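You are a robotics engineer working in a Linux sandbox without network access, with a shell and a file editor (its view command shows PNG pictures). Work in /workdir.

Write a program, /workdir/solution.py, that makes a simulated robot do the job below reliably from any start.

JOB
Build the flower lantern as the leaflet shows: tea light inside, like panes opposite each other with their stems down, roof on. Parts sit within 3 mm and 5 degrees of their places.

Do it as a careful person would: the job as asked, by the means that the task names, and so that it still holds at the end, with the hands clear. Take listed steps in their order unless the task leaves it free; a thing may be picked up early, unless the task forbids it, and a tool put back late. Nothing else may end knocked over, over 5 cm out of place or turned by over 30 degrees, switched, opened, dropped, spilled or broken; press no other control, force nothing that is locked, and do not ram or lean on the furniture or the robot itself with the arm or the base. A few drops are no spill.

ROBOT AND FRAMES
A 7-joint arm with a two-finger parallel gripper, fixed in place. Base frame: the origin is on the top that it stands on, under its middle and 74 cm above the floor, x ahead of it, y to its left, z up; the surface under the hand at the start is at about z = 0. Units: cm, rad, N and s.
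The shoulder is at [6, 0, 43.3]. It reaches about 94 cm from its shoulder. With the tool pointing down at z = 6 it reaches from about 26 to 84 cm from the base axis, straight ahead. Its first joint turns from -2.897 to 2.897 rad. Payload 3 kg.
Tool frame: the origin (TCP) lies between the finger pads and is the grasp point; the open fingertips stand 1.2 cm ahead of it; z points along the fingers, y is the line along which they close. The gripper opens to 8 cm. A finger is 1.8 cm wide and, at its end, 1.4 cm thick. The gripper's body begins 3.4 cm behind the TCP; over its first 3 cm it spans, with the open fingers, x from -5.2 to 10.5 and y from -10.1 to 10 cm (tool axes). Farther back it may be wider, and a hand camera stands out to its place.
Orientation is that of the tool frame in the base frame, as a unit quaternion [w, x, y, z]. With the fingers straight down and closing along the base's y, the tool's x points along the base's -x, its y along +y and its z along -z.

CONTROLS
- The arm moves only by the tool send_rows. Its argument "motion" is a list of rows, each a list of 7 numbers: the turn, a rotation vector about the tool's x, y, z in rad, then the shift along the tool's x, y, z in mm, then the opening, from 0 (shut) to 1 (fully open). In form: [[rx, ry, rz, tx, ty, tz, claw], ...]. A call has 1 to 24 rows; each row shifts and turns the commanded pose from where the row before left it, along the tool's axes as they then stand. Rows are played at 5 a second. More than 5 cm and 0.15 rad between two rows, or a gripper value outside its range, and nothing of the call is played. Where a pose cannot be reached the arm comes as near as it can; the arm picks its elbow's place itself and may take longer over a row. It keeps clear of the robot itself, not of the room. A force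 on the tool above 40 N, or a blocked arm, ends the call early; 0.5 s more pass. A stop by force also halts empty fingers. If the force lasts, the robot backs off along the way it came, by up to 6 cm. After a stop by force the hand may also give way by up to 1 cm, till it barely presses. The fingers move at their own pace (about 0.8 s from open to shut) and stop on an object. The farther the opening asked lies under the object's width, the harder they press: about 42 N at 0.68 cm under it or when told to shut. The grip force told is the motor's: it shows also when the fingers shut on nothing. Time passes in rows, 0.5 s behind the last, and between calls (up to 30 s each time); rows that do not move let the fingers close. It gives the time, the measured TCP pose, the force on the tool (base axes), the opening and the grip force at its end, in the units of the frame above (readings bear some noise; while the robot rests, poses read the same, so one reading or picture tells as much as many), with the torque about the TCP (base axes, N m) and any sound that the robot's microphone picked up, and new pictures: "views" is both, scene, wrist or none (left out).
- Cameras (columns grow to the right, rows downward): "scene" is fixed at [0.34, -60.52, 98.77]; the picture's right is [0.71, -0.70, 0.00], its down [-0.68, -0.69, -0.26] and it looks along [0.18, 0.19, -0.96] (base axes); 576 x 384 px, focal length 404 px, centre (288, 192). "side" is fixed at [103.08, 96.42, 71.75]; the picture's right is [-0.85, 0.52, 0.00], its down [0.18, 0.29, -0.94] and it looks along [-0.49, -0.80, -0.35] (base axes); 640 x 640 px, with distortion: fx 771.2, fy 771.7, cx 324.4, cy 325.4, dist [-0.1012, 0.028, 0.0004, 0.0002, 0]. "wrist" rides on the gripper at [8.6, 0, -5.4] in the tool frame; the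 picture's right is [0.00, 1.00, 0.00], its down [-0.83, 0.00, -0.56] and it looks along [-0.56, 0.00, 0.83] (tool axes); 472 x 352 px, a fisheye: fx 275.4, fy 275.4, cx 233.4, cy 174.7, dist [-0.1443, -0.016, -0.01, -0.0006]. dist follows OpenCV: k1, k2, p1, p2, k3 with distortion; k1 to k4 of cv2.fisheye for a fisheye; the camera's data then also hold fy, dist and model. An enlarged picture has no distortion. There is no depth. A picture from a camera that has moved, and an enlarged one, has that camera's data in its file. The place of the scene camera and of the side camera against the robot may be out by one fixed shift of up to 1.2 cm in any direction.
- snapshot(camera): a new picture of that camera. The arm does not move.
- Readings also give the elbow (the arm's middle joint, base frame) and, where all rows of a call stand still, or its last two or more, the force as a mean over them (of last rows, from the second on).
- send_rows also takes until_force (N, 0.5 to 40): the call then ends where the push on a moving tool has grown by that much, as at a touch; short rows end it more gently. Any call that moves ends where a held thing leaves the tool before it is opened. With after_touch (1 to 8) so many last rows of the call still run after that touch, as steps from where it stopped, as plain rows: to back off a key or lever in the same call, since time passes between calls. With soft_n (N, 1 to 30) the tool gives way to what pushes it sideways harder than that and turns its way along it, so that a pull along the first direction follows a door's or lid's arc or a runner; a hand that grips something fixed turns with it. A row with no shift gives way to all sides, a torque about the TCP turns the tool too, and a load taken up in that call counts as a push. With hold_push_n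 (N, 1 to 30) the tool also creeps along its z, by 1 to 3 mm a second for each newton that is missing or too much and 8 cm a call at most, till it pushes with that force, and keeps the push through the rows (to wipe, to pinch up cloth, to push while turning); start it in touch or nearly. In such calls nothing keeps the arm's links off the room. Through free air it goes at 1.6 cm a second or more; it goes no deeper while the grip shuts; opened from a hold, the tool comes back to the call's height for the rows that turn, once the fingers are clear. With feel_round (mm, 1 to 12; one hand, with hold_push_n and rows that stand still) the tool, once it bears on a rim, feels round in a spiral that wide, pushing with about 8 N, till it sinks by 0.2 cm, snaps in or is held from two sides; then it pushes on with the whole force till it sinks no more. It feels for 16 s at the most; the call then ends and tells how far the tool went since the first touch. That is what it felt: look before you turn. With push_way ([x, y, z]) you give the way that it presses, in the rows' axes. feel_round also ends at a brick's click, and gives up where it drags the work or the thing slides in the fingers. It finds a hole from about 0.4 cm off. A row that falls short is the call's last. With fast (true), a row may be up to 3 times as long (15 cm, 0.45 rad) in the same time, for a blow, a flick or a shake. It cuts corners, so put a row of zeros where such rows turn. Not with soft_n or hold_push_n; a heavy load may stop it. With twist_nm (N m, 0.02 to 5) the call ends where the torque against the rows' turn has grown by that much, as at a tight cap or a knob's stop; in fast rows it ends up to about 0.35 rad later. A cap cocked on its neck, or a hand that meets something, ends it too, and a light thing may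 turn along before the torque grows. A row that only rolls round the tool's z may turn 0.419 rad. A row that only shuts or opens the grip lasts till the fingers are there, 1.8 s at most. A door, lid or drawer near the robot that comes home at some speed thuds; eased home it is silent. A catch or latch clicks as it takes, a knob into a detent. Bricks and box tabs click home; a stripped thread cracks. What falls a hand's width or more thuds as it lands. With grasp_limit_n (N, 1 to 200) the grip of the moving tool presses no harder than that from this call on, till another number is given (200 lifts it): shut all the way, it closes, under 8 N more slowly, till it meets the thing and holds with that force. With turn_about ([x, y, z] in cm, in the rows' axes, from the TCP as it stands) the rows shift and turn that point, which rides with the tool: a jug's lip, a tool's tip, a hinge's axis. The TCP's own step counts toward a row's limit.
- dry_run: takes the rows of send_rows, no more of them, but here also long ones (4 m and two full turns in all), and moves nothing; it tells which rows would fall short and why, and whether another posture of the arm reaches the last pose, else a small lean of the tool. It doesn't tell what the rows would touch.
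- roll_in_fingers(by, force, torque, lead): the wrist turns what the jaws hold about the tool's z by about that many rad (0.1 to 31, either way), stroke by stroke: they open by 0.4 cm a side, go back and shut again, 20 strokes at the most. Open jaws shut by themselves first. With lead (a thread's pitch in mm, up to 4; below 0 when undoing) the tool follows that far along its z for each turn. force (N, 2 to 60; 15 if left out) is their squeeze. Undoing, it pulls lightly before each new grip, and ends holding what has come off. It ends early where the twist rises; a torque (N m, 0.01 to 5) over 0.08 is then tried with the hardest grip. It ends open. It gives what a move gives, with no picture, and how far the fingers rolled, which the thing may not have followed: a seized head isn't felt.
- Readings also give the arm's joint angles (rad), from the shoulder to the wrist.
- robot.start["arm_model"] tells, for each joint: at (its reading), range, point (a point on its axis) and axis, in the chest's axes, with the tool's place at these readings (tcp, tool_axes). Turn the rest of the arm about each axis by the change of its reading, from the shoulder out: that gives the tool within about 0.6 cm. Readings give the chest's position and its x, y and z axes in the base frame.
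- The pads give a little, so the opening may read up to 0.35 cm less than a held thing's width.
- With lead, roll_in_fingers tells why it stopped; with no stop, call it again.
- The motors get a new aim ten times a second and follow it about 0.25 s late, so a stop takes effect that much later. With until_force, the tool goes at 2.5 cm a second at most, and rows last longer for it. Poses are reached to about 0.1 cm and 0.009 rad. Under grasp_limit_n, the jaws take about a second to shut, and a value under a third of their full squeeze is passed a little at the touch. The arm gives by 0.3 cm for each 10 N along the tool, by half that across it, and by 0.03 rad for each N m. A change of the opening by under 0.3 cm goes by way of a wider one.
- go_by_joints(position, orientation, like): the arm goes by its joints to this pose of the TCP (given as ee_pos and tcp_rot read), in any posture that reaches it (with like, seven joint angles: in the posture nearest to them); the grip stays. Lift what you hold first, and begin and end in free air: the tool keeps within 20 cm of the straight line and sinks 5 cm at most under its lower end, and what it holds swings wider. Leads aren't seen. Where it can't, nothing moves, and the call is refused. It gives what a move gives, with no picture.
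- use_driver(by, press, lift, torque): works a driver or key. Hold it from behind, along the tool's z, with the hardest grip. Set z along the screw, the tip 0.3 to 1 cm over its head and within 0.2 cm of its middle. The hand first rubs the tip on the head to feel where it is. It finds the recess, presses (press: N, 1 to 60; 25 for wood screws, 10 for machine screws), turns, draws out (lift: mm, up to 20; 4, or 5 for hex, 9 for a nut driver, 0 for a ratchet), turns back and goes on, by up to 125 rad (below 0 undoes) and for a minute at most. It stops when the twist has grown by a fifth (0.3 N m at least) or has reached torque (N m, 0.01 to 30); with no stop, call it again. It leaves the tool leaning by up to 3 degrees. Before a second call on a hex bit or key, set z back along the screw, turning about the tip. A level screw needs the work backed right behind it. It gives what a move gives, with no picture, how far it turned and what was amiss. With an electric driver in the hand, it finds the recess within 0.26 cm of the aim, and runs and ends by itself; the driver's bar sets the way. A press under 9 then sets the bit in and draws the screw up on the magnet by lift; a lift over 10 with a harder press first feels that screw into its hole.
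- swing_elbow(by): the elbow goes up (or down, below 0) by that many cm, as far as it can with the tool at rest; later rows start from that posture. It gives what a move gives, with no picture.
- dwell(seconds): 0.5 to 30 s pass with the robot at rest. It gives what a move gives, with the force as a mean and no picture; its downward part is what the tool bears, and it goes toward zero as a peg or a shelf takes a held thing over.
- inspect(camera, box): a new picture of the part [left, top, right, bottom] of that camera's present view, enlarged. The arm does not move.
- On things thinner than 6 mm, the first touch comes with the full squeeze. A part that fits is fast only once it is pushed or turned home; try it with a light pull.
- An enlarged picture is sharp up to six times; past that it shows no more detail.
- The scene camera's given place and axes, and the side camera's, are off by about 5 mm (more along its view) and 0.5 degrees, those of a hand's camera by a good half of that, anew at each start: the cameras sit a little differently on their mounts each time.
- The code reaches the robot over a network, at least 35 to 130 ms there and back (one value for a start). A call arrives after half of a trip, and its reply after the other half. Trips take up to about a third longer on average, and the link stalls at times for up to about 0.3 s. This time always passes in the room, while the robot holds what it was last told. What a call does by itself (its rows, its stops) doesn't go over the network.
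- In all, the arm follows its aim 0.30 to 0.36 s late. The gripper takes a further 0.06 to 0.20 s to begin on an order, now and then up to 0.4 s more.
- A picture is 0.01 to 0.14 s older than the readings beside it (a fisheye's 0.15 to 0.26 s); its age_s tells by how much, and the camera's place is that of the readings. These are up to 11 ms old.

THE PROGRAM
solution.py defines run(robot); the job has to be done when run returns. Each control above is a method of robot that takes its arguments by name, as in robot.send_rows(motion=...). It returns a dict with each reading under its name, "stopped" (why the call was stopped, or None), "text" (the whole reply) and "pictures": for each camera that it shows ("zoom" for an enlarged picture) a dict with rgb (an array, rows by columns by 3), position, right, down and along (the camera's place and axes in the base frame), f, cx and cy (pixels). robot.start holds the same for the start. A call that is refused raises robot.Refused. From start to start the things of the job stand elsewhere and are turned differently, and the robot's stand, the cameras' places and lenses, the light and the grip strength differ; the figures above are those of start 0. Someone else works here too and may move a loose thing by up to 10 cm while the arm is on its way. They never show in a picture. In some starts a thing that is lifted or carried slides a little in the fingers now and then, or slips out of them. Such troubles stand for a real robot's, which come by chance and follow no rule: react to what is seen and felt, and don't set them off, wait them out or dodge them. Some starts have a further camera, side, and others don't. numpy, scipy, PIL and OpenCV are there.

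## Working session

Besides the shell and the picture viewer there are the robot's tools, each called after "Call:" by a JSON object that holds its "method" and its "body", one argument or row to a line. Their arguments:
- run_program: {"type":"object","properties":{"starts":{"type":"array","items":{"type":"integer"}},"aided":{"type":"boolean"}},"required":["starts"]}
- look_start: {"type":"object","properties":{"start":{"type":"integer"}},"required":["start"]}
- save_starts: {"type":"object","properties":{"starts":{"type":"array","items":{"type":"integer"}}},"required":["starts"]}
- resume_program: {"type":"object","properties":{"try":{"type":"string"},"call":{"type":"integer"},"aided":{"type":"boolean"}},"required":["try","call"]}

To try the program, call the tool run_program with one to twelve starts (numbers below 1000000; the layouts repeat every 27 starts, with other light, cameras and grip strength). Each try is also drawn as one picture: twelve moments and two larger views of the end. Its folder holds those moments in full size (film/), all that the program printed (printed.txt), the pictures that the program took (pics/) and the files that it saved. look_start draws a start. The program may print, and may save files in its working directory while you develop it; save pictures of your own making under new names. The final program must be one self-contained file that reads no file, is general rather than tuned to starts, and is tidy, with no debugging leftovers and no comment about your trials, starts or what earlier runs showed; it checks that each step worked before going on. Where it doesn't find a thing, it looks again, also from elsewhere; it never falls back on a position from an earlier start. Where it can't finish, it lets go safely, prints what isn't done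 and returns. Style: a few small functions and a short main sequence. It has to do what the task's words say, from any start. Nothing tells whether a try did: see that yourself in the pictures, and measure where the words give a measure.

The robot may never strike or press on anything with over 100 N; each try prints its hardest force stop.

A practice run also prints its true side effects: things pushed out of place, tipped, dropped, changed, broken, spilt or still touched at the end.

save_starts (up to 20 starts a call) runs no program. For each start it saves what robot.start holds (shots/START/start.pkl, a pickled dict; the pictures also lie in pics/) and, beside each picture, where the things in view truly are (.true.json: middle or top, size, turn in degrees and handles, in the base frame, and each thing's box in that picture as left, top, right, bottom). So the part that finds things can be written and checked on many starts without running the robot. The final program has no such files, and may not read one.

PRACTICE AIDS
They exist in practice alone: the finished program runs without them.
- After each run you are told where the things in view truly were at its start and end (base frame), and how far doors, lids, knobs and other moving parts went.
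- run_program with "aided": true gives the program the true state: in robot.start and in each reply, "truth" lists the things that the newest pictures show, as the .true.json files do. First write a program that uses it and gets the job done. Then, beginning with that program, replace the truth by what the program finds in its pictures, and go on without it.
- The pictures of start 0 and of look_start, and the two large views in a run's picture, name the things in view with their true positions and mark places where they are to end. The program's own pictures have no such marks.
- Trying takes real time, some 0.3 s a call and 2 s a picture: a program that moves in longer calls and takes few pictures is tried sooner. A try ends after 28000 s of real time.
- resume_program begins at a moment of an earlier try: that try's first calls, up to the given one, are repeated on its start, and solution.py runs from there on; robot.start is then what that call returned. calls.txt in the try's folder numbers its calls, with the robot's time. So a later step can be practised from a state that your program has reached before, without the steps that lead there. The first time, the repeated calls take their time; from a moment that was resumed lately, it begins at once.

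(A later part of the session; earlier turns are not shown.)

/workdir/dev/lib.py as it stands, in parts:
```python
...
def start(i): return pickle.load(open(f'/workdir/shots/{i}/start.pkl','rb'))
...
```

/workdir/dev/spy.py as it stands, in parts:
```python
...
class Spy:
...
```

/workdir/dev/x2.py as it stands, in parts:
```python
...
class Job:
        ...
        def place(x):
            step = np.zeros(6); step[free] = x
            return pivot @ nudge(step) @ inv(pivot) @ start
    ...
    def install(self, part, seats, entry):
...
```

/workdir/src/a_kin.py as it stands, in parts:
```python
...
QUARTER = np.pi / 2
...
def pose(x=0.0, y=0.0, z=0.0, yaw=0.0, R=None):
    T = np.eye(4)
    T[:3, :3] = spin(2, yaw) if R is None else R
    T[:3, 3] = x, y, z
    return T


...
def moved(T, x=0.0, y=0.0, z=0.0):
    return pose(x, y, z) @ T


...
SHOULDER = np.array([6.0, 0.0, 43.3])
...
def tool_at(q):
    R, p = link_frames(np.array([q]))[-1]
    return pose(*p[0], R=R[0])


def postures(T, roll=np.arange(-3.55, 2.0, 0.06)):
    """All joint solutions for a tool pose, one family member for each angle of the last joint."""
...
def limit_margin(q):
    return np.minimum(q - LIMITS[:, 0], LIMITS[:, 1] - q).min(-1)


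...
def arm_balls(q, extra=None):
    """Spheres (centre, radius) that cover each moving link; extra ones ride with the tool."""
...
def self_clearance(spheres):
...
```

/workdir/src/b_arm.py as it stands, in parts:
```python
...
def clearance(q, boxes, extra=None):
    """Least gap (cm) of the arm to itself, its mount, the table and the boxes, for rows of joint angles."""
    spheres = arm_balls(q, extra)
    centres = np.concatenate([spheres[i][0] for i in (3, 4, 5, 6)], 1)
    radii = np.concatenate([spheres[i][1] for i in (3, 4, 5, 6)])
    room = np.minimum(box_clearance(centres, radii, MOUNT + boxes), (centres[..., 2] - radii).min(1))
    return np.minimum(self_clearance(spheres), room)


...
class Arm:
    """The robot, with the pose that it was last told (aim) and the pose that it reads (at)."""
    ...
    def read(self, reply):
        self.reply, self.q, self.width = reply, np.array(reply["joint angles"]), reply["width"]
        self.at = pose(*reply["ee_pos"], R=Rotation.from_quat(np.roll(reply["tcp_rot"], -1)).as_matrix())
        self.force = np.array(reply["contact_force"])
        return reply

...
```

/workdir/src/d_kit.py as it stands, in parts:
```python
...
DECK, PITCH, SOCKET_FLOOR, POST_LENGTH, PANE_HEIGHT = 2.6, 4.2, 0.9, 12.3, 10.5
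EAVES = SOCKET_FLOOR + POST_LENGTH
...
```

```bash
cd /workdir && cat dev/spy.py dev/x2.py dev/lib.py dev/mont.py dev/draw.py
```

```text
import pickle, time, traceback
np.set_printoptions(precision=3,suppress=True,linewidth=200)
LOG=[]
class Spy:
    def __init__(s,r): s.r=r; s.start=r.start; s.Refused=r.Refused; s.n=0; s.truth=r.start.get('truth'); s.last=r.start
    def __getattr__(s,name):
        f=getattr(s.r,name)
        def call(**kw):
            s.n+=1
            try: r=f(**kw)
            except s.Refused as e:
                print('  ',s.n,name,'REFUSED',e,np.round(kw.get('position',0),1),'from',np.round(s.last['joint angles'],2),'to',np.round(kw.get('like',0),2)); raise
            if r.get('truth'): s.truth=r['truth']
            for c,p in r.get('pictures',{}).items():
                LOG.append(dict(n=s.n,name=c,pic=p,ee=s.last['ee_pos'],rot=s.last['tcp_rot'],truth=r.get('truth'),kw=kw,width=s.last['width']))
            if name=='dry_run' and 'fall short' in r['text']: print('  ',s.n,'dry',r['text'][:150])
            if 'ee_pos' in r:
                s.last=r
                extra={k:v for k,v in r.items() if k not in ('text','truth','pictures','time_s','ee_pos','tcp_rot','contact_force','wrist_torque','width','grip_force','joint angles','elbow','chest position','chest axes','stopped') and 'allow' not in k}
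                F=extra.pop('mean force',r['contact_force'])
                print('  ',s.n,name[:4],r['time_s'],r['ee_pos'],'F',np.round(F,1),'T',r['wrist_torque'],'w',r['width'],r['grip_force'],*(('q',np.array(r['joint angles']).round(2),'dq %.2f'%np.abs(np.array(kw['like'])-r['joint angles']).max()) if 'like' in kw else ()),(r['stopped'] or '')[:60],extra or '')
            return r
        return call
def tpose(t): return pose(*t['centre'][:2],t['foot_top_z'][0],np.radians(t['yaw']))
def show(T): return f"{T[:3,3].round(2)} yaw {np.degrees(yaw_of(T)):.1f} up {T[:2,2].round(3)}"

NOMINAL_MOUNT = pose(8.6, 0, -5.4, R=spin(1, -0.5964) @ spin(2, QUARTER))
RISE = 3.5

def finger_shape(width):
    y = width / 2
    return Shape([(np.zeros(3), UP * 0.01)], [solid(rectangle(1.0, 1.6, -3.4, 0, s * (y + 1.6)), rectangle(1.0, 0.8, 1.3, 0, s * (y + 0.75))) for s in (1, -1)])

class Job:
    def __init__(self, robot):
        self.robot, self.arm, self.mount, self.things, self.held = robot, Arm(robot), NOMINAL_MOUNT, [], None

    def boxes(self, *skip):
        return [b for t in self.things if t is not self.held and t not in skip for b in t.boxes()]

    def riders(self, kind=None, in_hand=None, opening=None):
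        y = (self.arm.opening if opening is None else opening) / 2
        out = [[0, s * (y + dy), z, r] for s in (1, -1) for dy, z, r in ((0.7, 0.4, 0.95), (1.3, -2.0, 1.3))]
        if kind is None and self.held is not None:
            kind, in_hand = self.held.kind, self.in_hand
        if kind is not None:
            s = kind.spheres()
            out += list(np.column_stack([carry(in_hand, s[:, :3]), s[:, 3]]))
        return np.array(out)

    def best(self, way, boxes, riders, near):
        q, margin = rank_postures(way, boxes, riders)
        if not len(q): return -9, None
        score = np.minimum(margin, 0.2) + 0.1 * np.minimum(margin, 0.6) - 0.015 * np.linalg.norm(q - near, axis=1) - 9 * (margin < 0.02)
        return score.max(), q[score.argmax()]

    def travel(self, q):
        self.arm.travel(q, self.boxes(), self.riders())

    def view_from(self, point, distance, yaws, leans=(0, -0.3)):
        options = []
        for yaw in yaws:
            for lean in leans:
                T = hand_down(0, 0, 0, yaw, lean)
                T[:3, 3] = point - carry(T @ self.mount, [0, -0.1 * distance, distance])
                score, q = self.best([T], self.boxes(), self.riders(), self.arm.q)
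                options.append((score - 0.05 * abs(lean), q))
        self.travel(max(options, key=lambda o: o[0])[1])
        self.arm.read(self.robot.dwell(seconds=0.5))

    def picture(self, points=None):
        wide = View(self.robot.start["pictures"]["wrist"], self.arm.at @ self.mount)
        if points is None:
            return View(self.robot.snapshot(camera="wrist")["pictures"]["wrist"], wide.camera)
        px = wide.project(points)
        box = np.r_[np.clip(px.min(0) - 8, 0, wide.size - 40), np.clip(px.max(0) + 8, 40, wide.size)]
        return View(self.robot.inspect(camera="wrist", box=[int(b) for b in box])["pictures"]["zoom"], wide.camera)

    def hiders(self, *skip):
        return [(t.kind.shape, t.place) for t in self.things if t not in skip and t.kind is not LEAFLET] + [(finger_shape(self.arm.width), self.arm.at)]

    def refine(self, thing, views, spread, pivot=None, start=None, reaches=(12, 8, 5, 3, 2, 2), skip=()):
        start = thing.place if start is None else start
        pivot = start if pivot is None else pivot
        free, others = np.flatnonzero(spread), self.hiders(thing, *skip)
        def place(x):
            step = np.zeros(6); step[free] = x
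            return pivot @ nudge(step) @ inv(pivot) @ start
        x, share = fit(lambda x: [(v, v.camera, thing.kind.shape, place(x), others) for v in views], np.array(spread)[free], reaches)
        return place(x), share

    def calibrate(self):
        base, shots = self.base, []
        first = yaw_of(self.arm.at)
        for k in range(3):
            self.view_from(base.place[:3, 3] + 2 * UP, 22, [first + k * 2.09 + d for d in (0, .3, -.3)], (0, -0.2, 0.2))
            shots.append((self.picture(base.corners()), self.arm.at, self.hiders(base)))
        def scene(x): return [(v, T @ NOMINAL_MOUNT @ nudge(x[:6]), BASE.shape, base.place @ pose(x[6], x[7], 0, x[8]), o) for v, T, o in shots]
        x, share = fit(scene, [.3] * 3 + [.006] * 3 + [.3, .3, .03], (16, 12, 8, 5, 3, 2, 2))
        self.mount, base.place = NOMINAL_MOUNT @ nudge(x[:6]), base.place @ pose(x[6], x[7], 0, x[8])
        print("calib", x, share, show(base.place))

    def install(self, part, seats, entry):
        arm, kind = self.arm, part.kind
        opening = kind.width + (2.2 if kind is LIGHT else 1.6)
        picks = []
        for grip, lean in kind.grips:
            T = part.place @ grip
            score, q = self.best([moved(T, z=RISE), T], self.boxes(part), self.riders(opening=opening), arm.q)
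            if score > -1: picks.append((score - 0.25 * lean, grip, q))
        plans = []
        for score, grip, q in sorted(picks, key=lambda p: -p[0])[:6]:
            for seat in seats:
                T = seat @ grip
                s2, q2 = self.best([moved(T, z=entry + 2), moved(T, z=entry / 2), T], self.boxes(part), self.riders(opening=kind.width)[2:0], q)
                plans.append((score + s2, grip, q, seat, q2))
        score, grip, q, seat, q2 = max(plans, key=lambda p: p[0])
        print("PLAN", kind.name, score, "lean", np.arccos(min(1,-grip[2, 2])).round(2), show(seat))
        arm.grip(opening)
        self.travel(q)
        arm.line(moved(part.place @ grip, z=RISE))
        part.place, share = self.refine(part, [self.picture(part.corners())], [.2, .2, 0.01, .003, .003, 0 if kind is LIGHT else .03])
        print("hover fit", show(part.place), share)
        arm.line(moved(part.place @ grip, z=RISE - 1), step=1)
        arm.line(part.place @ grip, step=0.6, until_force=8)
        print("grip miss", (inv(part.place @ grip) @ arm.at)[:3, 3], turn_of(inv(part.place @ grip) @ arm.at))
        arm.grip(0); arm.send([np.zeros(6)] * 3)
        self.held, self.in_hand = part, inv(arm.at) @ part.place
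        arm.line(moved(arm.aim, z=RISE), step=0.7)
        self.see_held()
        self.travel(q2)
        arm.line(moved(seat, z=entry + 1.0) @ inv(self.in_hand))
        self.see_held()
        if kind is PANE:
            posts = sorted((t for t in self.things if t.kind is POST), key=lambda t: np.linalg.norm(t.place[:2, 3] - seat[:2, 3]))[:2]
            v = self.picture(np.vstack([t.corners()[4:] for t in posts]))
            for t in posts:
                P, share = self.refine(t, [v], [.02, .02, 0.01, .01, .01, .02], reaches=(8, 5, 3, 2)); print("post", show(P), share, "top", carry(inv(seat) @ P, [0, 0, POST_LENGTH]))
        for n, (dx, dy) in enumerate([(0, 0), (0, 0), (.07, 0), (-.07, 0), (0, .07), (0, -.07)]):
            goal = moved(seat @ pose(dx, dy), z=entry + 0.3)
            arm.line(goal @ inv(self.in_hand), step=0.5)
            for _ in range(5):
                miss = goal[:3, 3] - (arm.at @ self.in_hand)[:3, 3]
                print("miss", miss, turn_of(inv(goal) @ arm.at @ self.in_hand))
                if np.linalg.norm(miss[:2]) < 0.025: break
                arm.line(moved(arm.aim, *(0.8 * miss * [1, 1, 0])))
            ok = arm.line(moved(arm.aim, z=-min(0.9, entry + 0.45)), step=0.1, until_force=4, rest=2)
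            print("entry", ok, show(inv(seat) @ arm.at @ self.in_hand))
            if ok:
                left = (inv(seat) @ arm.at @ self.in_hand)[2, 3]
                if left > 1: arm.line(moved(arm.aim, z=-left + .5), step=0.5, until_force=8, rest=2)
                print("deep", show(inv(seat) @ arm.at @ self.in_hand))
                arm.line(moved(arm.aim, z=-1), step=0.1, until_force=5, rest=2)
                print("end", show(inv(seat) @ arm.at @ self.in_hand))
            if (inv(seat) @ arm.at @ self.in_hand)[2, 3] < entry - 0.3: break
        self.picture()
        arm.grip(kind.width + 1.2)
        self.held, part.place = None, seat
        arm.line(moved(arm.aim, z=RISE + 1), step=1)
        part.place, share = self.refine(part, [self.picture(part.corners())], [.1, .1, .2, .02, .02, 0 if kind is LIGHT else .03])
        print("RESULT", kind.name, show(inv(seat) @ part.place), share)
        return seat

    def see_held(self):
        part = self.held
        part.place = self.arm.at @ self.in_hand
        P, share = self.refine(part, [self.picture(part.corners())], [.1, .05, .1, .01, .03, .02], pivot=self.arm.at)
        D = inv(part.place) @ P
        print("held", D[:3, 3], turn_of(D), share)
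        part.place, self.in_hand = P, inv(self.arm.at) @ P

def main(robot):
    job = Job(robot)
    job.arm.line(moved(job.arm.aim, z=10)); robot.snapshot(camera='scene')
    names = {'base': BASE, 'light': LIGHT, 'grooved': POST, 'n pane': PANE, 'y pane': PANE, 'roof': ROOF, 'leaflet': LEAFLET, 'post holder': HOLDER, 'pane holder': RACK}
    T = robot.start['truth'] + [t for t in robot.truth if t['name'] not in [u['name'] for u in robot.start['truth']]]
    for t in T:
        th = Thing(next(k for n, k in names.items() if n in t['name']), tpose(t)); th.name = t['name']; job.things.append(th)
    print([t.name for t in job.things])
    get = lambda n: [t for t in job.things if n in t.name]
    job.base = get('base')[0]
    job.calibrate()
    B = job.base.place
    job.install(get('light')[0], [B @ pose(z=DECK, yaw=k * np.pi / 6) for k in range(12)], 0.5)
    sockets = [B @ pose(yaw=k * QUARTER) @ pose(-PITCH, -PITCH, SOCKET_FLOOR) for k in range(4)]
    for p in sorted(get('grooved'), key=lambda t: -np.linalg.norm(t.place[:2, 3] - SHOULDER[:2])):
        s = job.install(p, sockets, DECK - SOCKET_FLOOR); sockets = [x for x in sockets if x is not s]
    for p, k in zip(get('fern') + get('daisy'), (0, 2, 1, 3)):
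        job.install(p, [B @ pose(yaw=k * QUARTER) @ pose(0, -PITCH, DECK, f) for f in (0, np.pi)], EAVES - DECK)
    job.install(get('roof')[0], [B @ pose(z=EAVES - 0.8, yaw=k * QUARTER) for k in range(4)], 0.8)

def run(robot):
    try: main(Spy(robot))
    except Exception: print(traceback.format_exc())
    finally: pickle.dump(LOG,open('log.pkl','wb'))
    print(' \n'*700)
import pickle, json, numpy as np, cv2
def start(i): return pickle.load(open(f'/workdir/shots/{i}/start.pkl','rb'))
def truth(i):
    out=[]
    for c in ('scene','side','wrist'):
        for t in json.load(open(f'/workdir/shots/{i}/pics/000_{c}.true.json'))['things']:
            if not any(o['name']==t['name'] and o['centre']==t['centre'] for o in out): out.append(t)
    return out
def proj(p,X):
    X=np.asarray(X,float)-p['position']
    x,y,z=X@np.array(p['right']),X@np.array(p['down']),X@np.array(p['along'])
    if p.get('model')=='fisheye':
        r=np.hypot(x,y); t=np.arctan2(r,z); k=p['dist']
        s=t*(1+k[0]*t**2+k[1]*t**4+k[2]*t**6+k[3]*t**8)/np.maximum(r,1e-9)
        a,b=x*s,y*s
    else:
        a,b=x/z,y/z
        if 'dist' in p:
            k=p['dist'];r2=a*a+b*b;s=1+k[0]*r2+k[1]*r2*r2+k[4]*r2**3
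            a,b=a*s+2*k[2]*a*b+k[3]*(r2+2*a*a), b*s+k[2]*(r2+2*b*b)+2*k[3]*a*b
    return np.stack([p['f']*a+p['cx'],p.get('fy',p['f'])*b+p['cy']],-1)
def ortho(p,z,x0,x1,y0,y1,s):
    xs,ys=np.meshgrid(np.arange(x0,x1,1/s),np.arange(y1,y0,-1/s))
    uv=proj(p,np.stack([xs,ys,xs*0+z],-1)).astype(np.float32)
    return cv2.remap(p['rgb'],uv[...,0]-.5,uv[...,1]-.5,cv2.INTER_CUBIC)
import pickle,sys,cv2,numpy as np
def montage(ims,cols,path='/workdir/dev/a.png'):
    h=max(i.shape[0] for i in ims);w=max(i.shape[1] for i in ims)
    ims=[cv2.copyMakeBorder(i,0,h-i.shape[0],0,w-i.shape[1],0) for i in ims]
    while len(ims)%cols: ims.append(ims[0]*0)
    cv2.imwrite(path,np.vstack([np.hstack(ims[i:i+cols]) for i in range(0,len(ims),cols)]))
def label(rgb,t):
    im=np.ascontiguousarray(rgb[:,:,::-1]); cv2.putText(im,t,(3,15),0,0.5,(0,0,255),1); return im
if __name__=='__main__':
    L=pickle.load(open(sys.argv[1],'rb'))
    import re
    ims=[label(e['pic']['rgb'],f"{i} {e['name']} f{e['pic']['f']:.0f}") for i,e in enumerate(L) if re.search(sys.argv[2],e['name'])]
    montage(ims,int(sys.argv[3]) if len(sys.argv)>3 else 4)
def overlay(view,items,scale=1,text=''):
    im=cv2.resize(view.rgb[:,:,::-1].astype(np.uint8),None,fx=scale,fy=scale,interpolation=cv2.INTER_CUBIC)
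    for k,(shape,T) in enumerate(items):
        i,px,n,c=edge_profiles(view,shape,T,2,items[:k]+items[k+1:])
        for u in px: cv2.circle(im,tuple(np.int32(u*scale*16-8)),10,(0,255,0),-1,cv2.LINE_AA,4)
    cv2.putText(im,text,(3,15),0,0.5,(0,0,255),1)
    return im
```

View /workdir/start0/pics/000_scene.png

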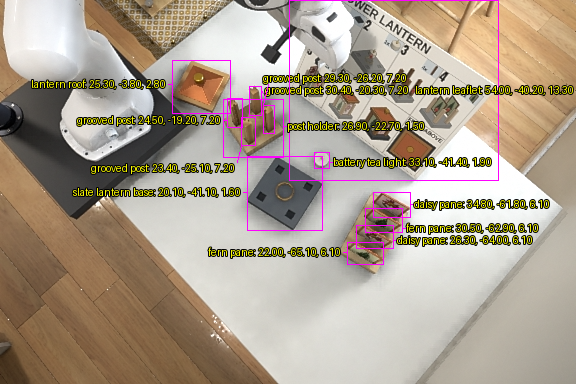

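View /workdir/start0/pics/000_side.png

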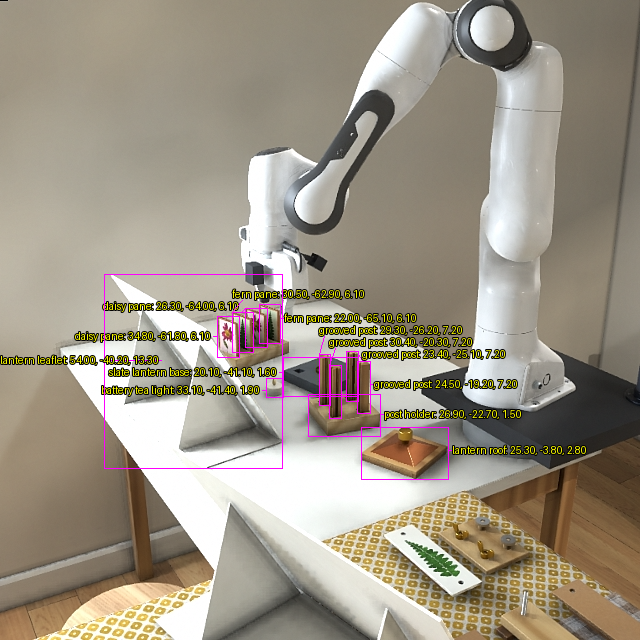

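```bash
cd /workdir && ls runs runs/007* runs/007*/film && grep -n -E "REFUSED|PLAN|RESULT| q " runs/007*/printed.txt | cut -c1-260 | tail -50; python3 -c "
import json;print(json.dumps(json.load(open('shots/0/pics/000_scene.true.json')))[:2500])"
```

```text
runs:
003_start3
004_start21
005_start9
006_start0
007_start0

runs/007_start0:
calls.txt
film
film.png
log.pkl
pics
printed.txt
solution.py

runs/007_start0/film:
00_0s.png
01_7s.png
02_19s.png
03_31s.png
04_41s.png
05_52s.png
06_70s.png
07_83s.png
08_94s.png
09_107s.png
10_121s.png
11_134s.png
3:   3 go_b 4.2 [20.94, -41.35, 16.12] F [ 0.4 -0.1  0. ] T [-0.03, 0.01, 0.0] w 7.99 0.0 q [-0.88  0.31 -0.29  2.5  -0.14  0.48 -0.74] dq 0.03  
5:   6 go_b 7.5 [19.68, -39.88, 12.47] F [-0.8  0.3  0.1] T [-0.02, -0.02, 0.01] w 7.99 0.0 q [-1.54  0.4   0.26  2.49 -0.51  0.47 -1.58] dq 0.01  
6:   7 go_b 9.5 [20.53, -43.03, 15.99] F [-0.2  0.5 -0.7] T [0.0, 0.02, -0.03] w 7.99 0.1 q [-2.19  0.49  0.81  2.48 -0.86  0.46 -2.43] dq 0.03  
8:   10 go_b 13.0 [19.92, -42.47, 15.39] F [0.2 0.6 0.1] T [0.04, -0.01, 0.0] w 7.99 0.0 q [-2.    0.42  0.65  2.47 -0.55  0.48 -1.47] dq 0.06  
9:   11 go_b 15.3 [19.65, -42.13, 15.55] F [-0.3  0.2 -0.2] T [0.01, -0.02, -0.01] w 7.99 0.1 q [-1.87  0.38  0.54  2.46 -0.33  0.52 -0.44] dq 0.05  
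10:   12 go_b 17.5 [19.89, -41.94, 16.14] F [ 0.1 -0.1  0.2] T [0.02, 0.03, 0.0] w 7.99 0.1 q [-1.72  0.34  0.41  2.46 -0.08  0.54  0.56] dq 0.06  
13:PLAN tea light 0.27045125305958345 lean 0.0 [ 20.12 -41.08   2.6 ] yaw 162.9 up [0. 0.]
15:   16 go_b 26.3 [33.13, -41.34, 5.43] F [ 0.  -0.7  0.1] T [-0.01, 0.03, 0.0] w 6.0 0.1 q [-1.28  0.7   0.2   2.26 -0.6   0.22  0.29] dq 0.01  
25:   25 go_b 37.5 [29.66, -43.21, 13.75] F [-0.7  0.8  0.3] T [0.0, -0.02, 0.01] w 3.6 42.4 q [-1.33  0.45  0.22  2.36 -0.62  0.38 -0.04] dq 0.03  
26:   26 go_b 38.8 [20.11, -41.02, 7.01] F [-0.4 -0.1 -0.5] T [0.0, -0.02, 0.0] w 3.6 41.6 q [-1.5   0.59  0.13  2.47 -0.68  0.12  0.11] dq 0.01  
44:RESULT tea light [-0.01 -0.01  0.12] yaw 0.0 up [ 0.004 -0.002] 0.7032754421234131
45:PLAN post 0.32644308006366607 lean 0.0 [ 25.15 -44.25   0.9 ] yaw 102.9 up [0. 0.]
47:   41 go_b 57.4 [44.63, -35.11, 21.95] F [ 0.6  0.  -0.9] T [0.0, 0.0, -0.05] w 3.42 0.1 q [-1.47  0.35  0.68  2.38 -0.36  0.43 -0.3 ] dq 0.01  
48:   42 go_b 59.0 [29.29, -26.19, 15.74] F [-0.2  0.3 -0.6] T [0.02, -0.01, -0.01] w 3.42 0.0 q [-1.48  0.18  0.5   2.83 -0.54  0.17 -0.28] dq 0.05  
58:   51 go_b 70.4 [39.83, -48.39, 30.57] F [-0.1  1.  -0.7] T [0.0, -0.02, 0.0] w 1.79 41.9 q [-1.53  0.3   0.59  2.1  -0.31  0.74 -0.66] dq 0.04  
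59:   52 go_b 71.8 [25.16, -44.23, 15.8] F [-0.7 -0.5  0. ] T [0.0, -0.03, 0.02] w 1.79 42.3 q [-1.77  0.43  0.53  2.41 -0.56  0.41 -0.98] dq 0.02  
81:RESULT post [-0.01  0.   -0.01] yaw 0.0 up [-0.    -0.002] 0.8785275220870972
82:PLAN post 0.41986344530254355 lean 0.0 [ 15.09 -37.92   0.9 ] yaw -77.1 up [0. 0.]
84:   69 go_b 94.4 [28.83, -45.95, 22.2] F [-0.3 -0.1  0.2] T [0.0, -0.02, 0.0] w 3.38 0.1 q [-1.96  0.34  0.74  2.44 -0.96  0.3  -0.36] dq 0.01  
85:   70 go_b 96.2 [32.34, -44.81, 27.12] F [ 0.   0.7 -0.9] T [-0.03, 0.0, 0.04] w 3.38 0.0 q [-2.09  0.25  0.9   2.46 -1.4   0.16  0.29] dq 0.06  
86:   71 go_b 97.7 [30.39, -20.23, 15.68] F [-1.   1.  -0.7] T [-0.02, 0.01, 0.0] w 3.38 0.2 q [-2.22  0.48  1.18  2.83 -1.33  0.45  0.4 ] dq 0.06  
96:   80 go_b 108.3 [12.35, -39.31, 18.92] F [-0.1 -0.1  0.5] T [0.02, -0.03, 0.04] w 1.76 42.2 q [-2.41  0.3   1.06  2.61 -1.22  0.78  0.17] dq 0.08  
97:   81 go_b 110.0 [15.09, -37.87, 15.81] F [-0.1  0.7 -1. ] T [0.04, 0.01, 0.02] w 1.76 42.0 q [-2.44  0.4   0.91  2.66 -0.98  0.38  0.72] dq 0.01  
119:RESULT post [-0.   -0.03  0.06] yaw -0.1 up [-0.003 -0.003] 0.6448104381561279
120:PLAN post 0.3735778133715567 lean 0.0 [ 16.96 -46.11   0.9 ] yaw 12.9 up [0. 0.]
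122:   98 go_b 132.5 [20.11, -35.21, 19.96] F [ 0.3  0.1 -0.1] T [0.01, 0.01, -0.03] w 3.38 0.1 q [-2.72  0.38  1.18  2.77 -1.4   0.17  1.45] dq 0.06  
123:   99 go_by_joints REFUSED it found no way there; nothing moved [ 23.4 -25.1  15.7] from [-2.72  0.38  1.18  2.77 -1.4   0.17  1.45] to [-2.59  0.55  1.25  2.85 -1.4   0.53  1.73]
124:   100 go_b 133.7 [22.16, -30.18, 17.51] F [0.3 0.3 1.1] T [0.02, -0.01, 0.01] w 3.38 0.0 q [-2.6   0.4   1.18  2.82 -1.34  0.29  1.56] dq 0.07  
125:   101 go_by_joints REFUSED it found no way there; nothing moved [ 23.4 -25.1  15.7] from [-2.6   0.4   1.18  2.82 -1.34  0.29  1.56] to [-2.59  0.55  1.25  2.85 -1.4   0.53  1.73]
{"time_s": 0.0, "things": [{"name": "slate lantern base", "centre": [20.1, -41.1, 1.6], "size": [13.6, 13.6, 3.1], "yaw": -77.0, "tilt": 0, "foot_top_z": [0.0, 3.1], "box": [247, 156, 322, 230]}, {"name": "battery tea light", "centre": [33.1, -41.4, 1.9], "size": [3.8, 3.8, 3.8], "yaw": 162.0, "tilt": 0, "foot_top_z": [0.0, 3.8], "box": [314, 152, 329, 168]}, {"name": "grooved post", "centre": [24.5, -19.2, 7.2], "size": [1.8, 1.8, 12.3], "yaw": -100.0, "tilt": 0, "foot_top_z": [1.0, 13.3], "box": [227, 98, 242, 127]}, {"name": "grooved post", "centre": [30.4, -20.3, 7.2], "size": [1.8, 1.8, 12.3], "yaw": -10.0, "tilt": 0, "foot_top_z": [1.0, 13.3], "box": [249, 86, 261, 115]}, {"name": "grooved post", "centre": [23.4, -25.1, 7.2], "size": [1.8, 1.8, 12.3], "yaw": -10.0, "tilt": 0, "foot_top_z": [1.0, 13.3], "box": [241, 117, 255, 145]}, {"name": "grooved post", "centre": [29.3, -26.2, 7.2], "size": [1.8, 1.8, 12.3], "yaw": 80.0, "tilt": 0, "foot_top_z": [1.0, 13.3], "box": [263, 105, 274, 133]}, {"name": "fern pane", "centre": [22.0, -65.1, 6.1], "size": [7.3, 0.4, 10.5], "yaw": -76.0, "tilt": 0, "foot_top_z": [0.8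, 11.3], "box": [347, 242, 383, 264]}, {"name": "daisy pane", "centre": [26.3, -64.0, 6.1], "size": [7.3, 0.4, 10.5], "yaw": -76.0, "tilt": 0, "foot_top_z": [0.8, 11.3], "box": [356, 225, 393, 248]}, {"name": "fern pane", "centre": [30.5, -62.9, 6.1], "size": [7.3, 0.4, 10.5], "yaw": -76.0, "tilt": 0, "foot_top_z": [0.8, 11.3], "box": [365, 208, 402, 232]}, {"name": "daisy pane", "centre": [34.8, -61.8, 6.1], "size": [7.3, 0.4, 10.5], "yaw": -76.0, "tilt": 0, "foot_top_z": [0.8, 11.3], "box": [373, 192, 410, 217]}, {"name": "lantern roof", "centre": [25.3, -3.8, 2.8], "size": [11.8, 11.8, 5.6], "yaw": -67.0, "tilt": 0, "foot_top_z": [0.0, 5.6], "box": [172, 60, 230, 113]}, {"name": "lantern leaflet", "centre": [54.0, -40.2, 13.3], "size": [42.0, 19.3, 26.5], "yaw": -84.0, "tilt": 0, "foot_top_z": [0.0, 26.5], "box": [289, 0, 498, 180]}, {"name": "post holder", "centre": [26.9, -22.7, 1.5], "size": [11.2, 11.2, 3.0], "yaw": -100.0, "tilt": 0, "foot_top_z": [0.0, 3.0], "box": [223, 99, 283, 157]}]}
```

```bash
cd /workdir && sed -n 120,140p runs/007*/printed.txt | cut -c1-260; sed -n 25,80p runs/007*/printed.txt | cut -c1-200; python3 -c "
import pickle;s=pickle.load(open('shots/0/start.pkl','rb'));print(s['arm_model']); print([k for k in s])"
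```

```text
PLAN post 0.3735778133715567 lean 0.0 [ 16.96 -46.11   0.9 ] yaw 12.9 up [0. 0.]
   97 send 130.5 [15.07, -37.95, 16.55] F [ 0.  0. -0.] T [-0.01, 0.01, 0.02] w 3.38 0.0  
   98 go_b 132.5 [20.11, -35.21, 19.96] F [ 0.3  0.1 -0.1] T [0.01, 0.01, -0.03] w 3.38 0.1 q [-2.72  0.38  1.18  2.77 -1.4   0.17  1.45] dq 0.06  
   99 go_by_joints REFUSED it found no way there; nothing moved [ 23.4 -25.1  15.7] from [-2.72  0.38  1.18  2.77 -1.4   0.17  1.45] to [-2.59  0.55  1.25  2.85 -1.4   0.53  1.73]
   100 go_b 133.7 [22.16, -30.18, 17.51] F [0.3 0.3 1.1] T [0.02, -0.01, 0.01] w 3.38 0.0 q [-2.6   0.4   1.18  2.82 -1.34  0.29  1.56] dq 0.07  
   101 go_by_joints REFUSED it found no way there; nothing moved [ 23.4 -25.1  15.7] from [-2.6   0.4   1.18  2.82 -1.34  0.29  1.56] to [-2.59  0.55  1.25  2.85 -1.4   0.53  1.73]
Traceback (most recent call last):
  File "solution.py", line 286, in by_joints
    self.read(self.robot.go_by_joints(position=T[:3, 3].tolist(), orientation=turn.tolist(), like=q.tolist()))
              ~~~~~~~~~~~~~~~~~~~~~~~^^^^^^^^^^^^^^^^^^^^^^^^^^^^^^^^^^^^^^^^^^^^^^^^^^^^^^^^^^^^^^^^^^^^^^^^
  File "solution.py", line 555, in call
    try: r=f(**kw)
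           ~^^^^^^
Refused: it found no way there; nothing moved

During handling of the above exception, another exception occurred:
   25 go_b 37.5 [29.66, -43.21, 13.75] F [-0.7  0.8  0.3] T [0.0, -0.02, 0.01] w 3.6 42.4 q [-1.33  0.45  0.22  2.36 -0.62  0.38 -0.04] dq 0.03  
   26 go_b 38.8 [20.11, -41.02, 7.01] F [-0.4 -0.1 -0.5] T [0.0, -0.02, 0.0] w 3.6 41.6 q [-1.5   0.59  0.13  2.47 -0.68  0.12  0.11] dq 0.01  
   27 send 39.8 [20.09, -41.01, 5.94] F [ 0.2  1.  -0.3] T [-0.01, 0.01, 0.03] w 3.6 42.0  
held [ 0.008 -0.012  0.011] [ 0.001  0.003 -0.   ] 0.6732961535453796
   29 send 41.2 [20.16, -41.05, 5.16] F [0.6 0.7 0.5] T [0.02, -0.01, -0.02] w 3.6 42.1  
miss [-0.025 -0.036  0.148] [ 0.001 -0.001 -0.001]
   30 send 42.3 [20.16, -41.05, 5.16] F [ 0.3 -0.3  1. ] T [0.01, -0.02, 0.03] w 3.6 42.3  
miss [-0.025 -0.036  0.148] [ 0.001 -0.001 -0.001]
   31 send 43.5 [20.09, -41.11, 5.16] F [ 0.1  0.7 -0.7] T [-0.02, -0.01, 0.03] w 3.6 42.3  
miss [0.045 0.024 0.148] [ 0.001 -0.001 -0.001]
   32 send 44.6 [20.09, -41.11, 5.17] F [-0.1 -0.4 -0.6] T [-0.01, -0.01, 0.01] w 3.6 42.6  
miss [0.045 0.024 0.138] [ 0.001 -0.001 -0.001]
   33 send 45.6 [20.15, -41.04, 5.15] F [0.6 0.2 0.3] T [-0.04, -0.02, -0.06] w 3.6 41.6  
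miss [-0.015 -0.046  0.158] [ 0.001 -0.001 -0.001]
   34 send 46.7 [20.23, -41.14, 5.26] F [ 0.   0.3 -0.2] T [0.01, 0.02, 0.02] w 3.6 41.9  
   35 send 49.2 [20.18, -41.14, 4.57] F [ 1.  -0.3 -0.7] T [0.01, 0.03, 0.0] w 3.6 41.9 stopped in row 10: the force on the tool changed by as much  {'stopped in row 10': "the force on the tool change
entry False [-0.06  0.04  0.06] yaw -0.0 up [-0.001 -0.001]
   37 send 50.6 [20.19, -41.14, 4.56] F [ 0.1  0.1 -0.2] T [-0.02, -0.02, 0.02] w 5.02 0.0  
   38 send 52.5 [20.08, -41.1, 9.12] F [-0.1  0.3 -0.3] T [0.02, -0.01, -0.02] w 5.02 0.0  
RESULT tea light [-0.01 -0.01  0.12] yaw 0.0 up [ 0.004 -0.002] 0.7032754421234131
PLAN post 0.32644308006366607 lean 0.0 [ 25.15 -44.25   0.9 ] yaw 102.9 up [0. 0.]
   40 send 55.4 [20.09, -41.1, 9.11] F [-0.1 -0.2  0.3] T [0.02, -0.01, -0.01] w 3.42 0.1  
   41 go_b 57.4 [44.63, -35.11, 21.95] F [ 0.6  0.  -0.9] T [0.0, 0.0, -0.05] w 3.42 0.1 q [-1.47  0.35  0.68  2.38 -0.36  0.43 -0.3 ] dq 0.01  
   42 go_b 59.0 [29.29, -26.19, 15.74] F [-0.2  0.3 -0.6] T [0.02, -0.01, -0.01] w 3.42 0.0 q [-1.48  0.18  0.5   2.83 -0.54  0.17 -0.28] dq 0.05  
   43 send 60.1 [29.31, -26.21, 15.73] F [ 0.2  0.  -0. ] T [-0.04, 0.02, -0.03] w 3.42 0.1  
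hover fit [ 29.3  -26.18   1.  ] yaw 80.0 up [-0. -0.] 0.7282168865203857
   45 send 61.5 [29.31, -26.2, 14.81] F [-0.2 -0.3  0.4] T [-0.01, 0.0, -0.01] w 3.42 0.0  
   46 send 63.5 [29.24, -26.07, 12.15] F [-0.2  0.4  0.3] T [-0.01, 0.02, -0.01] w 3.42 0.0  
grip miss [0.074 0.098 0.05 ] [-0.    -0.002  0.002]
   47 send 64.8 [29.23, -26.07, 12.15] F [-0.   0.2  0.1] T [0.01, -0.04, -0.01] w 1.79 42.2  
   48 send 66.1 [29.23, -26.07, 12.15] F [ 0.2 -0.1  0.1] T [-0.03, 0.01, 0.03] w 1.79 42.0  
   49 send 68.2 [29.28, -26.22, 15.73] F [-0.4 -0.5  0.4] T [0.02, 0.01, -0.02] w 1.79 42.5  
held [0.049 0.001 0.043] [ 0.003  0.001 -0.004] 0.7241224646568298
   51 go_b 70.4 [39.83, -48.39, 30.57] F [-0.1  1.  -0.7] T [0.0, -0.02, 0.0] w 1.79 41.9 q [-1.53  0.3   0.59  2.1  -0.31  0.74 -0.66] dq 0.04  
   52 go_b 71.8 [25.16, -44.23, 15.8] F [-0.7 -0.5  0. ] T [0.0, -0.03, 0.02] w 1.79 42.3 q [-1.77  0.43  0.53  2.41 -0.56  0.41 -0.98] dq 0.02  
   53 send 72.9 [25.07, -44.24, 14.69] F [ 0.4 -0.2  0.2] T [-0.01, 0.0, 0.02] w 1.79 42.0  
held [ 0.006 -0.005 -0.027] [-0.     0.001  0.   ] 0.7834832072257996
   55 send 74.3 [25.03, -44.29, 14.04] F [ 0.   0.1 -1.3] T [-0.02, 0.0, 0.03] w 1.79 42.4  
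miss [-0.021  0.085 -0.006] [-0.001  0.005  0.001]
   56 send 75.4 [24.96, -44.2, 14.02] F [0.2 0.7 0.1] T [0.0, -0.01, 0.01] w 1.79 41.6  
miss [ 0.049 -0.005  0.014] [-0.001  0.005  0.001]
   57 send 76.5 [25.09, -44.18, 14.02] F [ 0.   0.4 -0.9] T [-0.02, 0.01, 0.01] w 1.79 42.2  
miss [-0.081 -0.025  0.014] [-0.001  0.005  0.001]
   58 send 77.6 [24.95, -44.22, 14.0] F [-0.3  0.3 -1.2] T [-0.01, -0.05, -0.02] w 1.79 42.2  
miss [0.059 0.015 0.034] [-0.001  0.005  0.001]
   59 send 78.7 [25.03, -44.27, 13.98] F [-0.4  0.2 -1.2] T [-0.01, -0.01, -0.03] w 1.79 41.6  
miss [-0.021  0.065  0.054] [-0.001  0.005  0.001]
   60 send 79.8 [25.02, -44.12, 14.06] F [ 0.9 -0.3 -0.6] T [0.0, -0.03, -0.03] w 1.79 41.5  
   61 send 82.9 [25.05, -44.18, 13.1] F [ 0.1 -1.8 -0.4] T [-0.27, -0.02, -0.01] w 1.79 41.5  
entry True [ 0.04 -0.05  1.07] yaw 0.1 up [0.003 0.001]
   62 send 84.4 [25.03, -44.17, 12.62] F [ 0.6 -2.4  0.8] T [-0.25, -0.02, -0.02] w 1.79 41.7  
deep [ 0.03 -0.05  0.59] yaw 0.1 up [0.005 0.003]
   63 send 86.9 [25.06, -44.23, 12.05] F [ 0.  -0.6  0.2] T [-0.05, 0.03, 0.02] w 1.79 41.8 stopped in row 10: the force on the tool changed by as much  {'stopped in row 10': "the force on the tool ch
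end [ 0.03 -0.03  0.02] yaw 0.1 up [-0.002 -0.   ]
   65 send 88.0 [25.0, -44.17, 12.03] F [ 0.  -0.2 -0.1] T [-0.03, 0.01, -0.02] w 3.02 0.1  
   66 send 89.9 [24.94, -44.09, 16.48] F [ 0.3 -0.3  0.1] T [-0.01, 0.0, -0.01] w 3.02 0.0  
{'at': [-0.64769, -0.04259, -0.00681, 2.62201, -0.00052, 0.562, -0.6545], 'range': [[-2.86234, 2.86234], [-1.72788, 1.72788], [-2.86234, 2.86234], [0.10472, 3.03687], [-2.86234, 2.86234], [-0.57596, 3.12414], [-3.64774, 2.07694]], 'point': [[6.0, 0.0, 0.0], [6.0, 0.0, 0.0], [4.93, 0.81, 31.57], [11.47, -4.21, 31.93], [33.24, -20.91, 3.83], [33.24, -20.91, 3.83], [40.23, -26.27, -6.87]], 'axis': [[0.0, 0.0, 1.0], [0.6034, 0.7974, 0.0], [-0.0339, 0.0257, 0.9991], [0.6088, 0.7933, 0.0003], [0.4229, -0.3243, -0.8462], [0.6085, 0.7936, 0.0], [0.0, 0.0, -1.0]], 'slides': [False, False, False, False, False, False, False], 'tcp': [40.23, -26.27, -16.87], 'tool_axes': [[-1.0, -0.0004, 0.0], [-0.0004, 1.0, 0.0], [0.0, 0.0, -1.0]]}
['stopped', 'text', 'time_s', 'ee_pos', 'tcp_rot', 'contact_force', 'wrist_torque', 'width', 'grip_force', 'joint angles', 'elbow', 'chest position', 'chest axes', 'pictures', 'arm_model']
```

```bash
cd /workdir && cat > dev/x3.py <<'EOF'

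def main(robot):
    arm = Arm(robot); arm.opening = 3.4
    q0 = np.array([-2.59,0.55,1.25,2.85,-1.4,0.53,1.73]); home = arm.q.copy()
    T0 = tool_at(q0)
    def go(q):
        T = tool_at(q)
        turn = np.roll(Rotation.from_matrix(T[:3, :3]).as_quat(), 1)
        print('self', self_clearance(arm_balls(q[None])).round(2), 'lim', limit_margin(q).round(2))
        try:
            arm.read(robot.go_by_joints(position=T[:3, 3].tolist(), orientation=turn.tolist(), like=q.tolist())); return True
        except robot.Refused: return False
    def near(T, q):
        o = postures(T); return o[np.linalg.norm(o - q, axis=1).argmin()]
    for dz in (0, 1, 2, 4, 8, 15):
        if go(near(moved(T0, z=dz), q0)): break
    go(home)
    o = postures(T0); o = o[np.linalg.norm(o - q0, axis=1) < 2.5]
    for q in o[::3]:
        if go(q): go(home)
def run(robot):
    try: main(Spy(robot))
    except Exception: print(traceback.format_exc())
EOF
cat src/a_kin.py src/b_arm.py dev/spy.py dev/x3.py > solution.py; sed -n 98,102p runs/007*/calls.txt | cut -c1-200
```

```text
98 132.5 s go_by_joints
99 133.7 s go_by_joints
```

Call:
{"method": "resume_program", "body": {
  "try": "007_start0",
  "call": 99
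}}

```text
start 0: the program ran to its end; ended at 160 s after 14 calls; force stops 0; side effects: none; picture: runs/008_start0/film.png
truly, at the start (base frame, cm): slate lantern base middle [20.1, -41.1, 1.6], turned -77.0 degrees; battery tea light middle [33.1, -41.4, 1.9], turned 162.0 degrees; grooved post middle [24.5, -19.2, 7.2], turned -100.0 degrees; grooved post middle [30.4, -20.3, 7.2], turned -10.0 degrees; grooved post middle [23.4, -25.1, 7.2], turned -10.0 degrees; grooved post middle [29.3, -26.2, 7.2], turned 80.0 degrees; fern pane middle [22.0, -65.1, 6.1], turned -76.0 degrees; daisy pane middle [26.3, -64.0, 6.1], turned -76.0 degrees; fern pane middle [30.5, -62.9, 6.1], turned -76.0 degrees; daisy pane middle [34.8, -61.8, 6.1], turned -76.0 degrees; lantern roof middle [25.3, -3.8, 2.8], turned -67.0 degrees; lantern leaflet middle [54.0, -40.2, 13.3], turned -84.0 degrees; post holder middle [26.9, -22.7, 1.5], turned -100.0 degrees
truly, at the end (base frame, cm): slate lantern base middle [20.1, -41.1, 1.6], turned -77.0 degrees; battery tea light middle [20.2, -41.1, 4.5], turned 163.0 degrees; grooved post middle [24.5, -19.2, 7.2], turned -100.0 degrees; grooved post middle [15.1, -37.9, 7.1], turned -77.0 degrees; grooved post middle [23.4, -25.1, 7.2], turned -10.0 degrees; grooved post middle [25.2, -44.2, 7.1], turned 103.0 degrees; fern pane middle [22.0, -65.1, 6.1], turned -76.0 degrees; daisy pane middle [26.3, -64.0, 6.1], turned -76.0 degrees; fern pane middle [30.5, -62.9, 6.1], turned -76.0 degrees; daisy pane middle [34.8, -61.8, 6.1], turned -76.0 degrees; lantern roof middle [25.3, -3.8, 2.8], turned -67.0 degrees; post holder middle [26.9, -22.7, 1.5], turned -100.0 degrees; lantern leaflet middle [54.0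, -40.2, 13.3], turned -84.0 degrees; pane holder middle [28.4, -63.5, 1.5], turned -76.0 degrees
self [2.96] lim 0.18
   1 go_by_joints REFUSED it found no way there; nothing moved [ 23.3 -25.2  15.7] from [-2.6   0.4   1.17  2.82 -1.35  0.29  1.57] to [-2.59  0.55  1.25  2.85 -1.4   0.53  1.73]
self [2.4] lim 0.16
   2 go_by_joints REFUSED it found no way there; nothing moved [ 23.3 -25.2  16.7] from [-2.6   0.4   1.17  2.82 -1.35  0.29  1.57] to [-2.64  0.49  1.32  2.87 -1.31  0.49  1.67]
self [2.08] lim 0.1
   3 go_by_joints REFUSED it found no way there; nothing moved [ 23.3 -25.2  17.7] from [-2.6   0.4   1.17  2.82 -1.35  0.29  1.57] to [-2.76  0.6   1.43  2.88 -1.33  0.61  1.67]
self [7.98] lim 0.03
   4 go_b 137.0 [23.22, -25.24, 19.69] F [0.1 0.  0.1] T [0.02, 0.01, 0.01] w 3.38 0.1 q [-1.58 -0.14  0.72  3.    0.35  0.26  0.54] dq 0.02  
self [4.18] lim 0.21
   5 go_b 140.1 [22.22, -30.23, 17.47] F [0.9 0.2 0.1] T [-0.02, -0.01, 0.0] w 3.38 0.0 q [-2.53  0.34  1.12  2.82 -1.29  0.23  1.53] dq 0.07  
self [10.44] lim 0.04
   6 go_b 143.3 [23.31, -25.2, 15.66] F [-0.4  0.3 -0.3] T [-0.01, -0.02, 0.0] w 3.38 0.1 q [-1.09  0.08  0.08  2.99 -0.13  0.08  0.87] dq 0.03  
self [4.18] lim 0.21
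   7 go_b 146.5 [22.21, -30.19, 17.51] F [ 0.4 -0.7  0.4] T [-0.01, 0.0, 0.01] w 3.38 0.1 q [-2.53  0.34  1.12  2.82 -1.29  0.23  1.53] dq 0.07  
self [7.65] lim 0.06
   8 go_b 149.2 [23.35, -25.22, 15.67] F [-0.6 -0.3 -0.5] T [0.0, 0.01, -0.02] w 3.38 0.0 q [-1.43  0.1   0.34  2.97 -0.43  0.09  1.08] dq 0.02  
self [4.18] lim 0.21
   9 go_b 151.9 [22.23, -30.21, 17.49] F [-0.3  0.   0.3] T [0.0, -0.01, 0.0] w 3.38 0.0 q [-2.54  0.34  1.12  2.82 -1.27  0.23  1.52] dq 0.08  
self [5.31] lim 0.08
   10 go_b 154.1 [23.28, -25.24, 15.66] F [-0.6 -0.3 -0.4] T [-0.01, 0.0, -0.02] w 3.38 0.0 q [-1.71  0.12  0.56  2.95 -0.64  0.12  1.23] dq 0.04  
self [4.18] lim 0.21
   11 go_b 156.4 [22.24, -30.2, 17.48] F [ 0.7 -0.1 -0.5] T [0.0, -0.02, -0.04] w 3.38 0.1 q [-2.53  0.34  1.12  2.82 -1.29  0.22  1.54] dq 0.07  
self [3.74] lim 0.11
   12 go_b 158.2 [23.29, -25.23, 15.72] F [-0.7  0.6 -0.2] T [0.01, 0.0, 0.0] w 3.38 0.0 q [-1.98  0.16  0.78  2.93 -0.85  0.14  1.38] dq 0.07  
self [4.18] lim 0.21
   13 go_b 159.9 [22.26, -30.22, 17.5] F [-0.1 -0.1  0.1] T [0.0, 0.02, 0.04] w 3.38 0.1 q [-2.54  0.34  1.12  2.82 -1.29  0.23  1.54] dq 0.06  
self [3.] lim 0.15
   14 go_by_joints REFUSED it found no way there; nothing moved [ 23.3 -25.2  15.7] from [-2.54  0.34  1.12  2.82 -1.29  0.23  1.54] to [-2.36  0.3   1.08  2.88 -1.18  0.29  1.61]
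```

```bash
cd /workdir && python3 - <<'EOF'
import re
s=open('src/b_arm.py').read()
s=s.replace("return np.minimum(self_clearance(spheres), room)","return np.minimum(self_clearance(spheres) - 3.2, room)")
open('src/b_arm.py','w').write(s)
s=open('dev/x2.py').read()
a=s.index("    job.install(get('light')")
b=s.index("def run(robot)")
s=s[:a]+'''    there = lambda t: np.linalg.norm(t.place[:2, 3] - B[:2, 3]) < 7
    if not there(get('light')[0]): job.install(get('light')[0], [B @ pose(z=DECK, yaw=k * np.pi / 6) for k in range(12)], 0.5)
    sockets = [B @ pose(yaw=k * QUARTER) @ pose(-PITCH, -PITCH, SOCKET_FLOOR) for k in range(4)]
    sockets = [s for s in sockets if all(np.linalg.norm(p.place[:2, 3] - s[:2, 3]) > 1 for p in get('grooved'))]
    for p in sorted(get('grooved'), key=lambda t: -np.linalg.norm(t.place[:2, 3] - SHOULDER[:2])):
        if not there(p): s = job.install(p, sockets, DECK - SOCKET_FLOOR); sockets = [x for x in sockets if x is not s]
    for p, k in zip(get('fern') + get('daisy'), (0, 2, 1, 3)):
        if not there(p): job.install(p, [B @ pose(yaw=k * QUARTER) @ pose(0, -PITCH, DECK, f) for f in (0, np.pi)], EAVES - DECK)
    job.install(get('roof')[0], [B @ pose(z=EAVES - 0.8, yaw=k * QUARTER) for k in range(4)], 0.8)

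'''+s[b:]
open('dev/x2.py','w').write(s)
s=open('dev/spy.py').read()
s=s.replace("and 'allow' not in k}","and 'allow' not in k and 'stopped in' not in k}")
open('dev/spy.py','w').write(s)
EOF
cat src/a_kin.py src/b_arm.py src/c_see.py src/d_kit.py dev/spy.py dev/x2.py > solution.py; sed -n 93,97p runs/007*/calls.txt
```

```text
93 125.0 s snapshot
94 126.1 s send_rows
95 128.0 s send_rows
96 128.1 s inspect
97 130.5 s send_rows
```

Call:
{"method": "resume_program", "body": {
  "try": "007_start0",
  "call": 96,
  "aided": true
}}

```text
start 0: the program ran to its end; ended at 134 s after 4 calls; force stops 0; side effects: none; picture: runs/009_start0/film.png
truly, at the start (base frame, cm): slate lantern base middle [20.1, -41.1, 1.6], turned -77.0 degrees; battery tea light middle [33.1, -41.4, 1.9], turned 162.0 degrees; grooved post middle [24.5, -19.2, 7.2], turned -100.0 degrees; grooved post middle [30.4, -20.3, 7.2], turned -10.0 degrees; grooved post middle [23.4, -25.1, 7.2], turned -10.0 degrees; grooved post middle [29.3, -26.2, 7.2], turned 80.0 degrees; fern pane middle [22.0, -65.1, 6.1], turned -76.0 degrees; daisy pane middle [26.3, -64.0, 6.1], turned -76.0 degrees; fern pane middle [30.5, -62.9, 6.1], turned -76.0 degrees; daisy pane middle [34.8, -61.8, 6.1], turned -76.0 degrees; lantern roof middle [25.3, -3.8, 2.8], turned -67.0 degrees; lantern leaflet middle [54.0, -40.2, 13.3], turned -84.0 degrees; post holder middle [26.9, -22.7, 1.5], turned -100.0 degrees
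truly, at the end (base frame, cm): slate lantern base middle [20.1, -41.1, 1.6], turned -77.0 degrees; battery tea light middle [20.2, -41.1, 4.5], turned 163.0 degrees; grooved post middle [24.5, -19.2, 7.2], turned -100.0 degrees; grooved post middle [15.1, -37.9, 7.1], turned -77.0 degrees; grooved post middle [23.4, -25.1, 7.2], turned -10.0 degrees; grooved post middle [25.2, -44.2, 7.1], turned 103.0 degrees; fern pane middle [22.0, -65.1, 6.1], turned -76.0 degrees; daisy pane middle [26.3, -64.0, 6.1], turned -76.0 degrees; fern pane middle [30.5, -62.9, 6.1], turned -76.0 degrees; daisy pane middle [34.8, -61.8, 6.1], turned -76.0 degrees; lantern roof middle [25.3, -3.8, 2.8], turned -67.0 degrees; post holder middle [26.9, -22.7, 1.5], turned -100.0 degrees; pane holder middle [28.4, -63.5, 1.5], turned -76.0 degrees; lantern leaflet middle [54.0, -40.2, 13.3], turned -84.0 degrees
.53] F [0.7 0.4 0.2] T [0.01, -0.04, -0.01] w 7.96 0.1  
['slate lantern base', 'battery tea light', 'grooved post', 'grooved post', 'grooved post', 'grooved post', 'fern pane', 'daisy pane', 'fern pane', 'daisy pane', 'lantern roof', 'post holder', 'pane holder', 'lantern leaflet']
   3 go_b 133.1 [19.12, -39.45, 16.03] F [-0.2  0.2  0.3] T [0.0, -0.01, -0.03] w 7.96 0.1 q [-1.78  0.28  0.44  2.64 -0.44  0.27  0.11] dq 0.00  
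   4 dwel 134.2 [19.1, -39.45, 16.04] F [-0.1 -0.1  0.3] T [-0.03, 0.0, -0.01] w 7.96 0.1  
Traceback (most recent call last):
  File "solution.py", line 740, in run
    try: main(Spy(robot))
         ~~~~^^^^^^^^^^^^
  File "solution.py", line 727, in main
    job.calibrate()
    ~~~~~~~~~~~~~^^
  File "solution.py", line 642, in calibrate
    shots.append((self.picture(base.corners()), self.arm.at, self.hiders(base)))
                  ~~~~~~~~~~~~^^^^^^^^^^^^^^^^
  File "solution.py", line 617, in picture
    wide = View(self.robot.start["pictures"]["wrist"], self.arm.at @ self.mount)
                ~~~~~~~~~~~~~~~~~~~~~~~~~~~~^^^^^^^^^
KeyError: 'wrist'
```

```bash
cd /workdir && python3 - <<'EOF'
s=open('dev/spy.py').read()
s=s.replace("s.last=r.start\n","s.last=r.start; s.fix()\n    def fix(s):\n        if 'wrist' not in s.start.get('pictures',{}):\n            a=s.r.snapshot(camera='wrist'); b=s.r.snapshot(camera='scene'); s.start=dict(s.start); s.start['pictures']={**a['pictures'],**b['pictures']}; s.start['truth']=b.get('truth')\n",1)
open('dev/spy.py','w').write(s)
EOF
cat src/a_kin.py src/b_arm.py src/c_see.py src/d_kit.py dev/spy.py dev/x2.py > solution.py
```

```text
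(no output)
```

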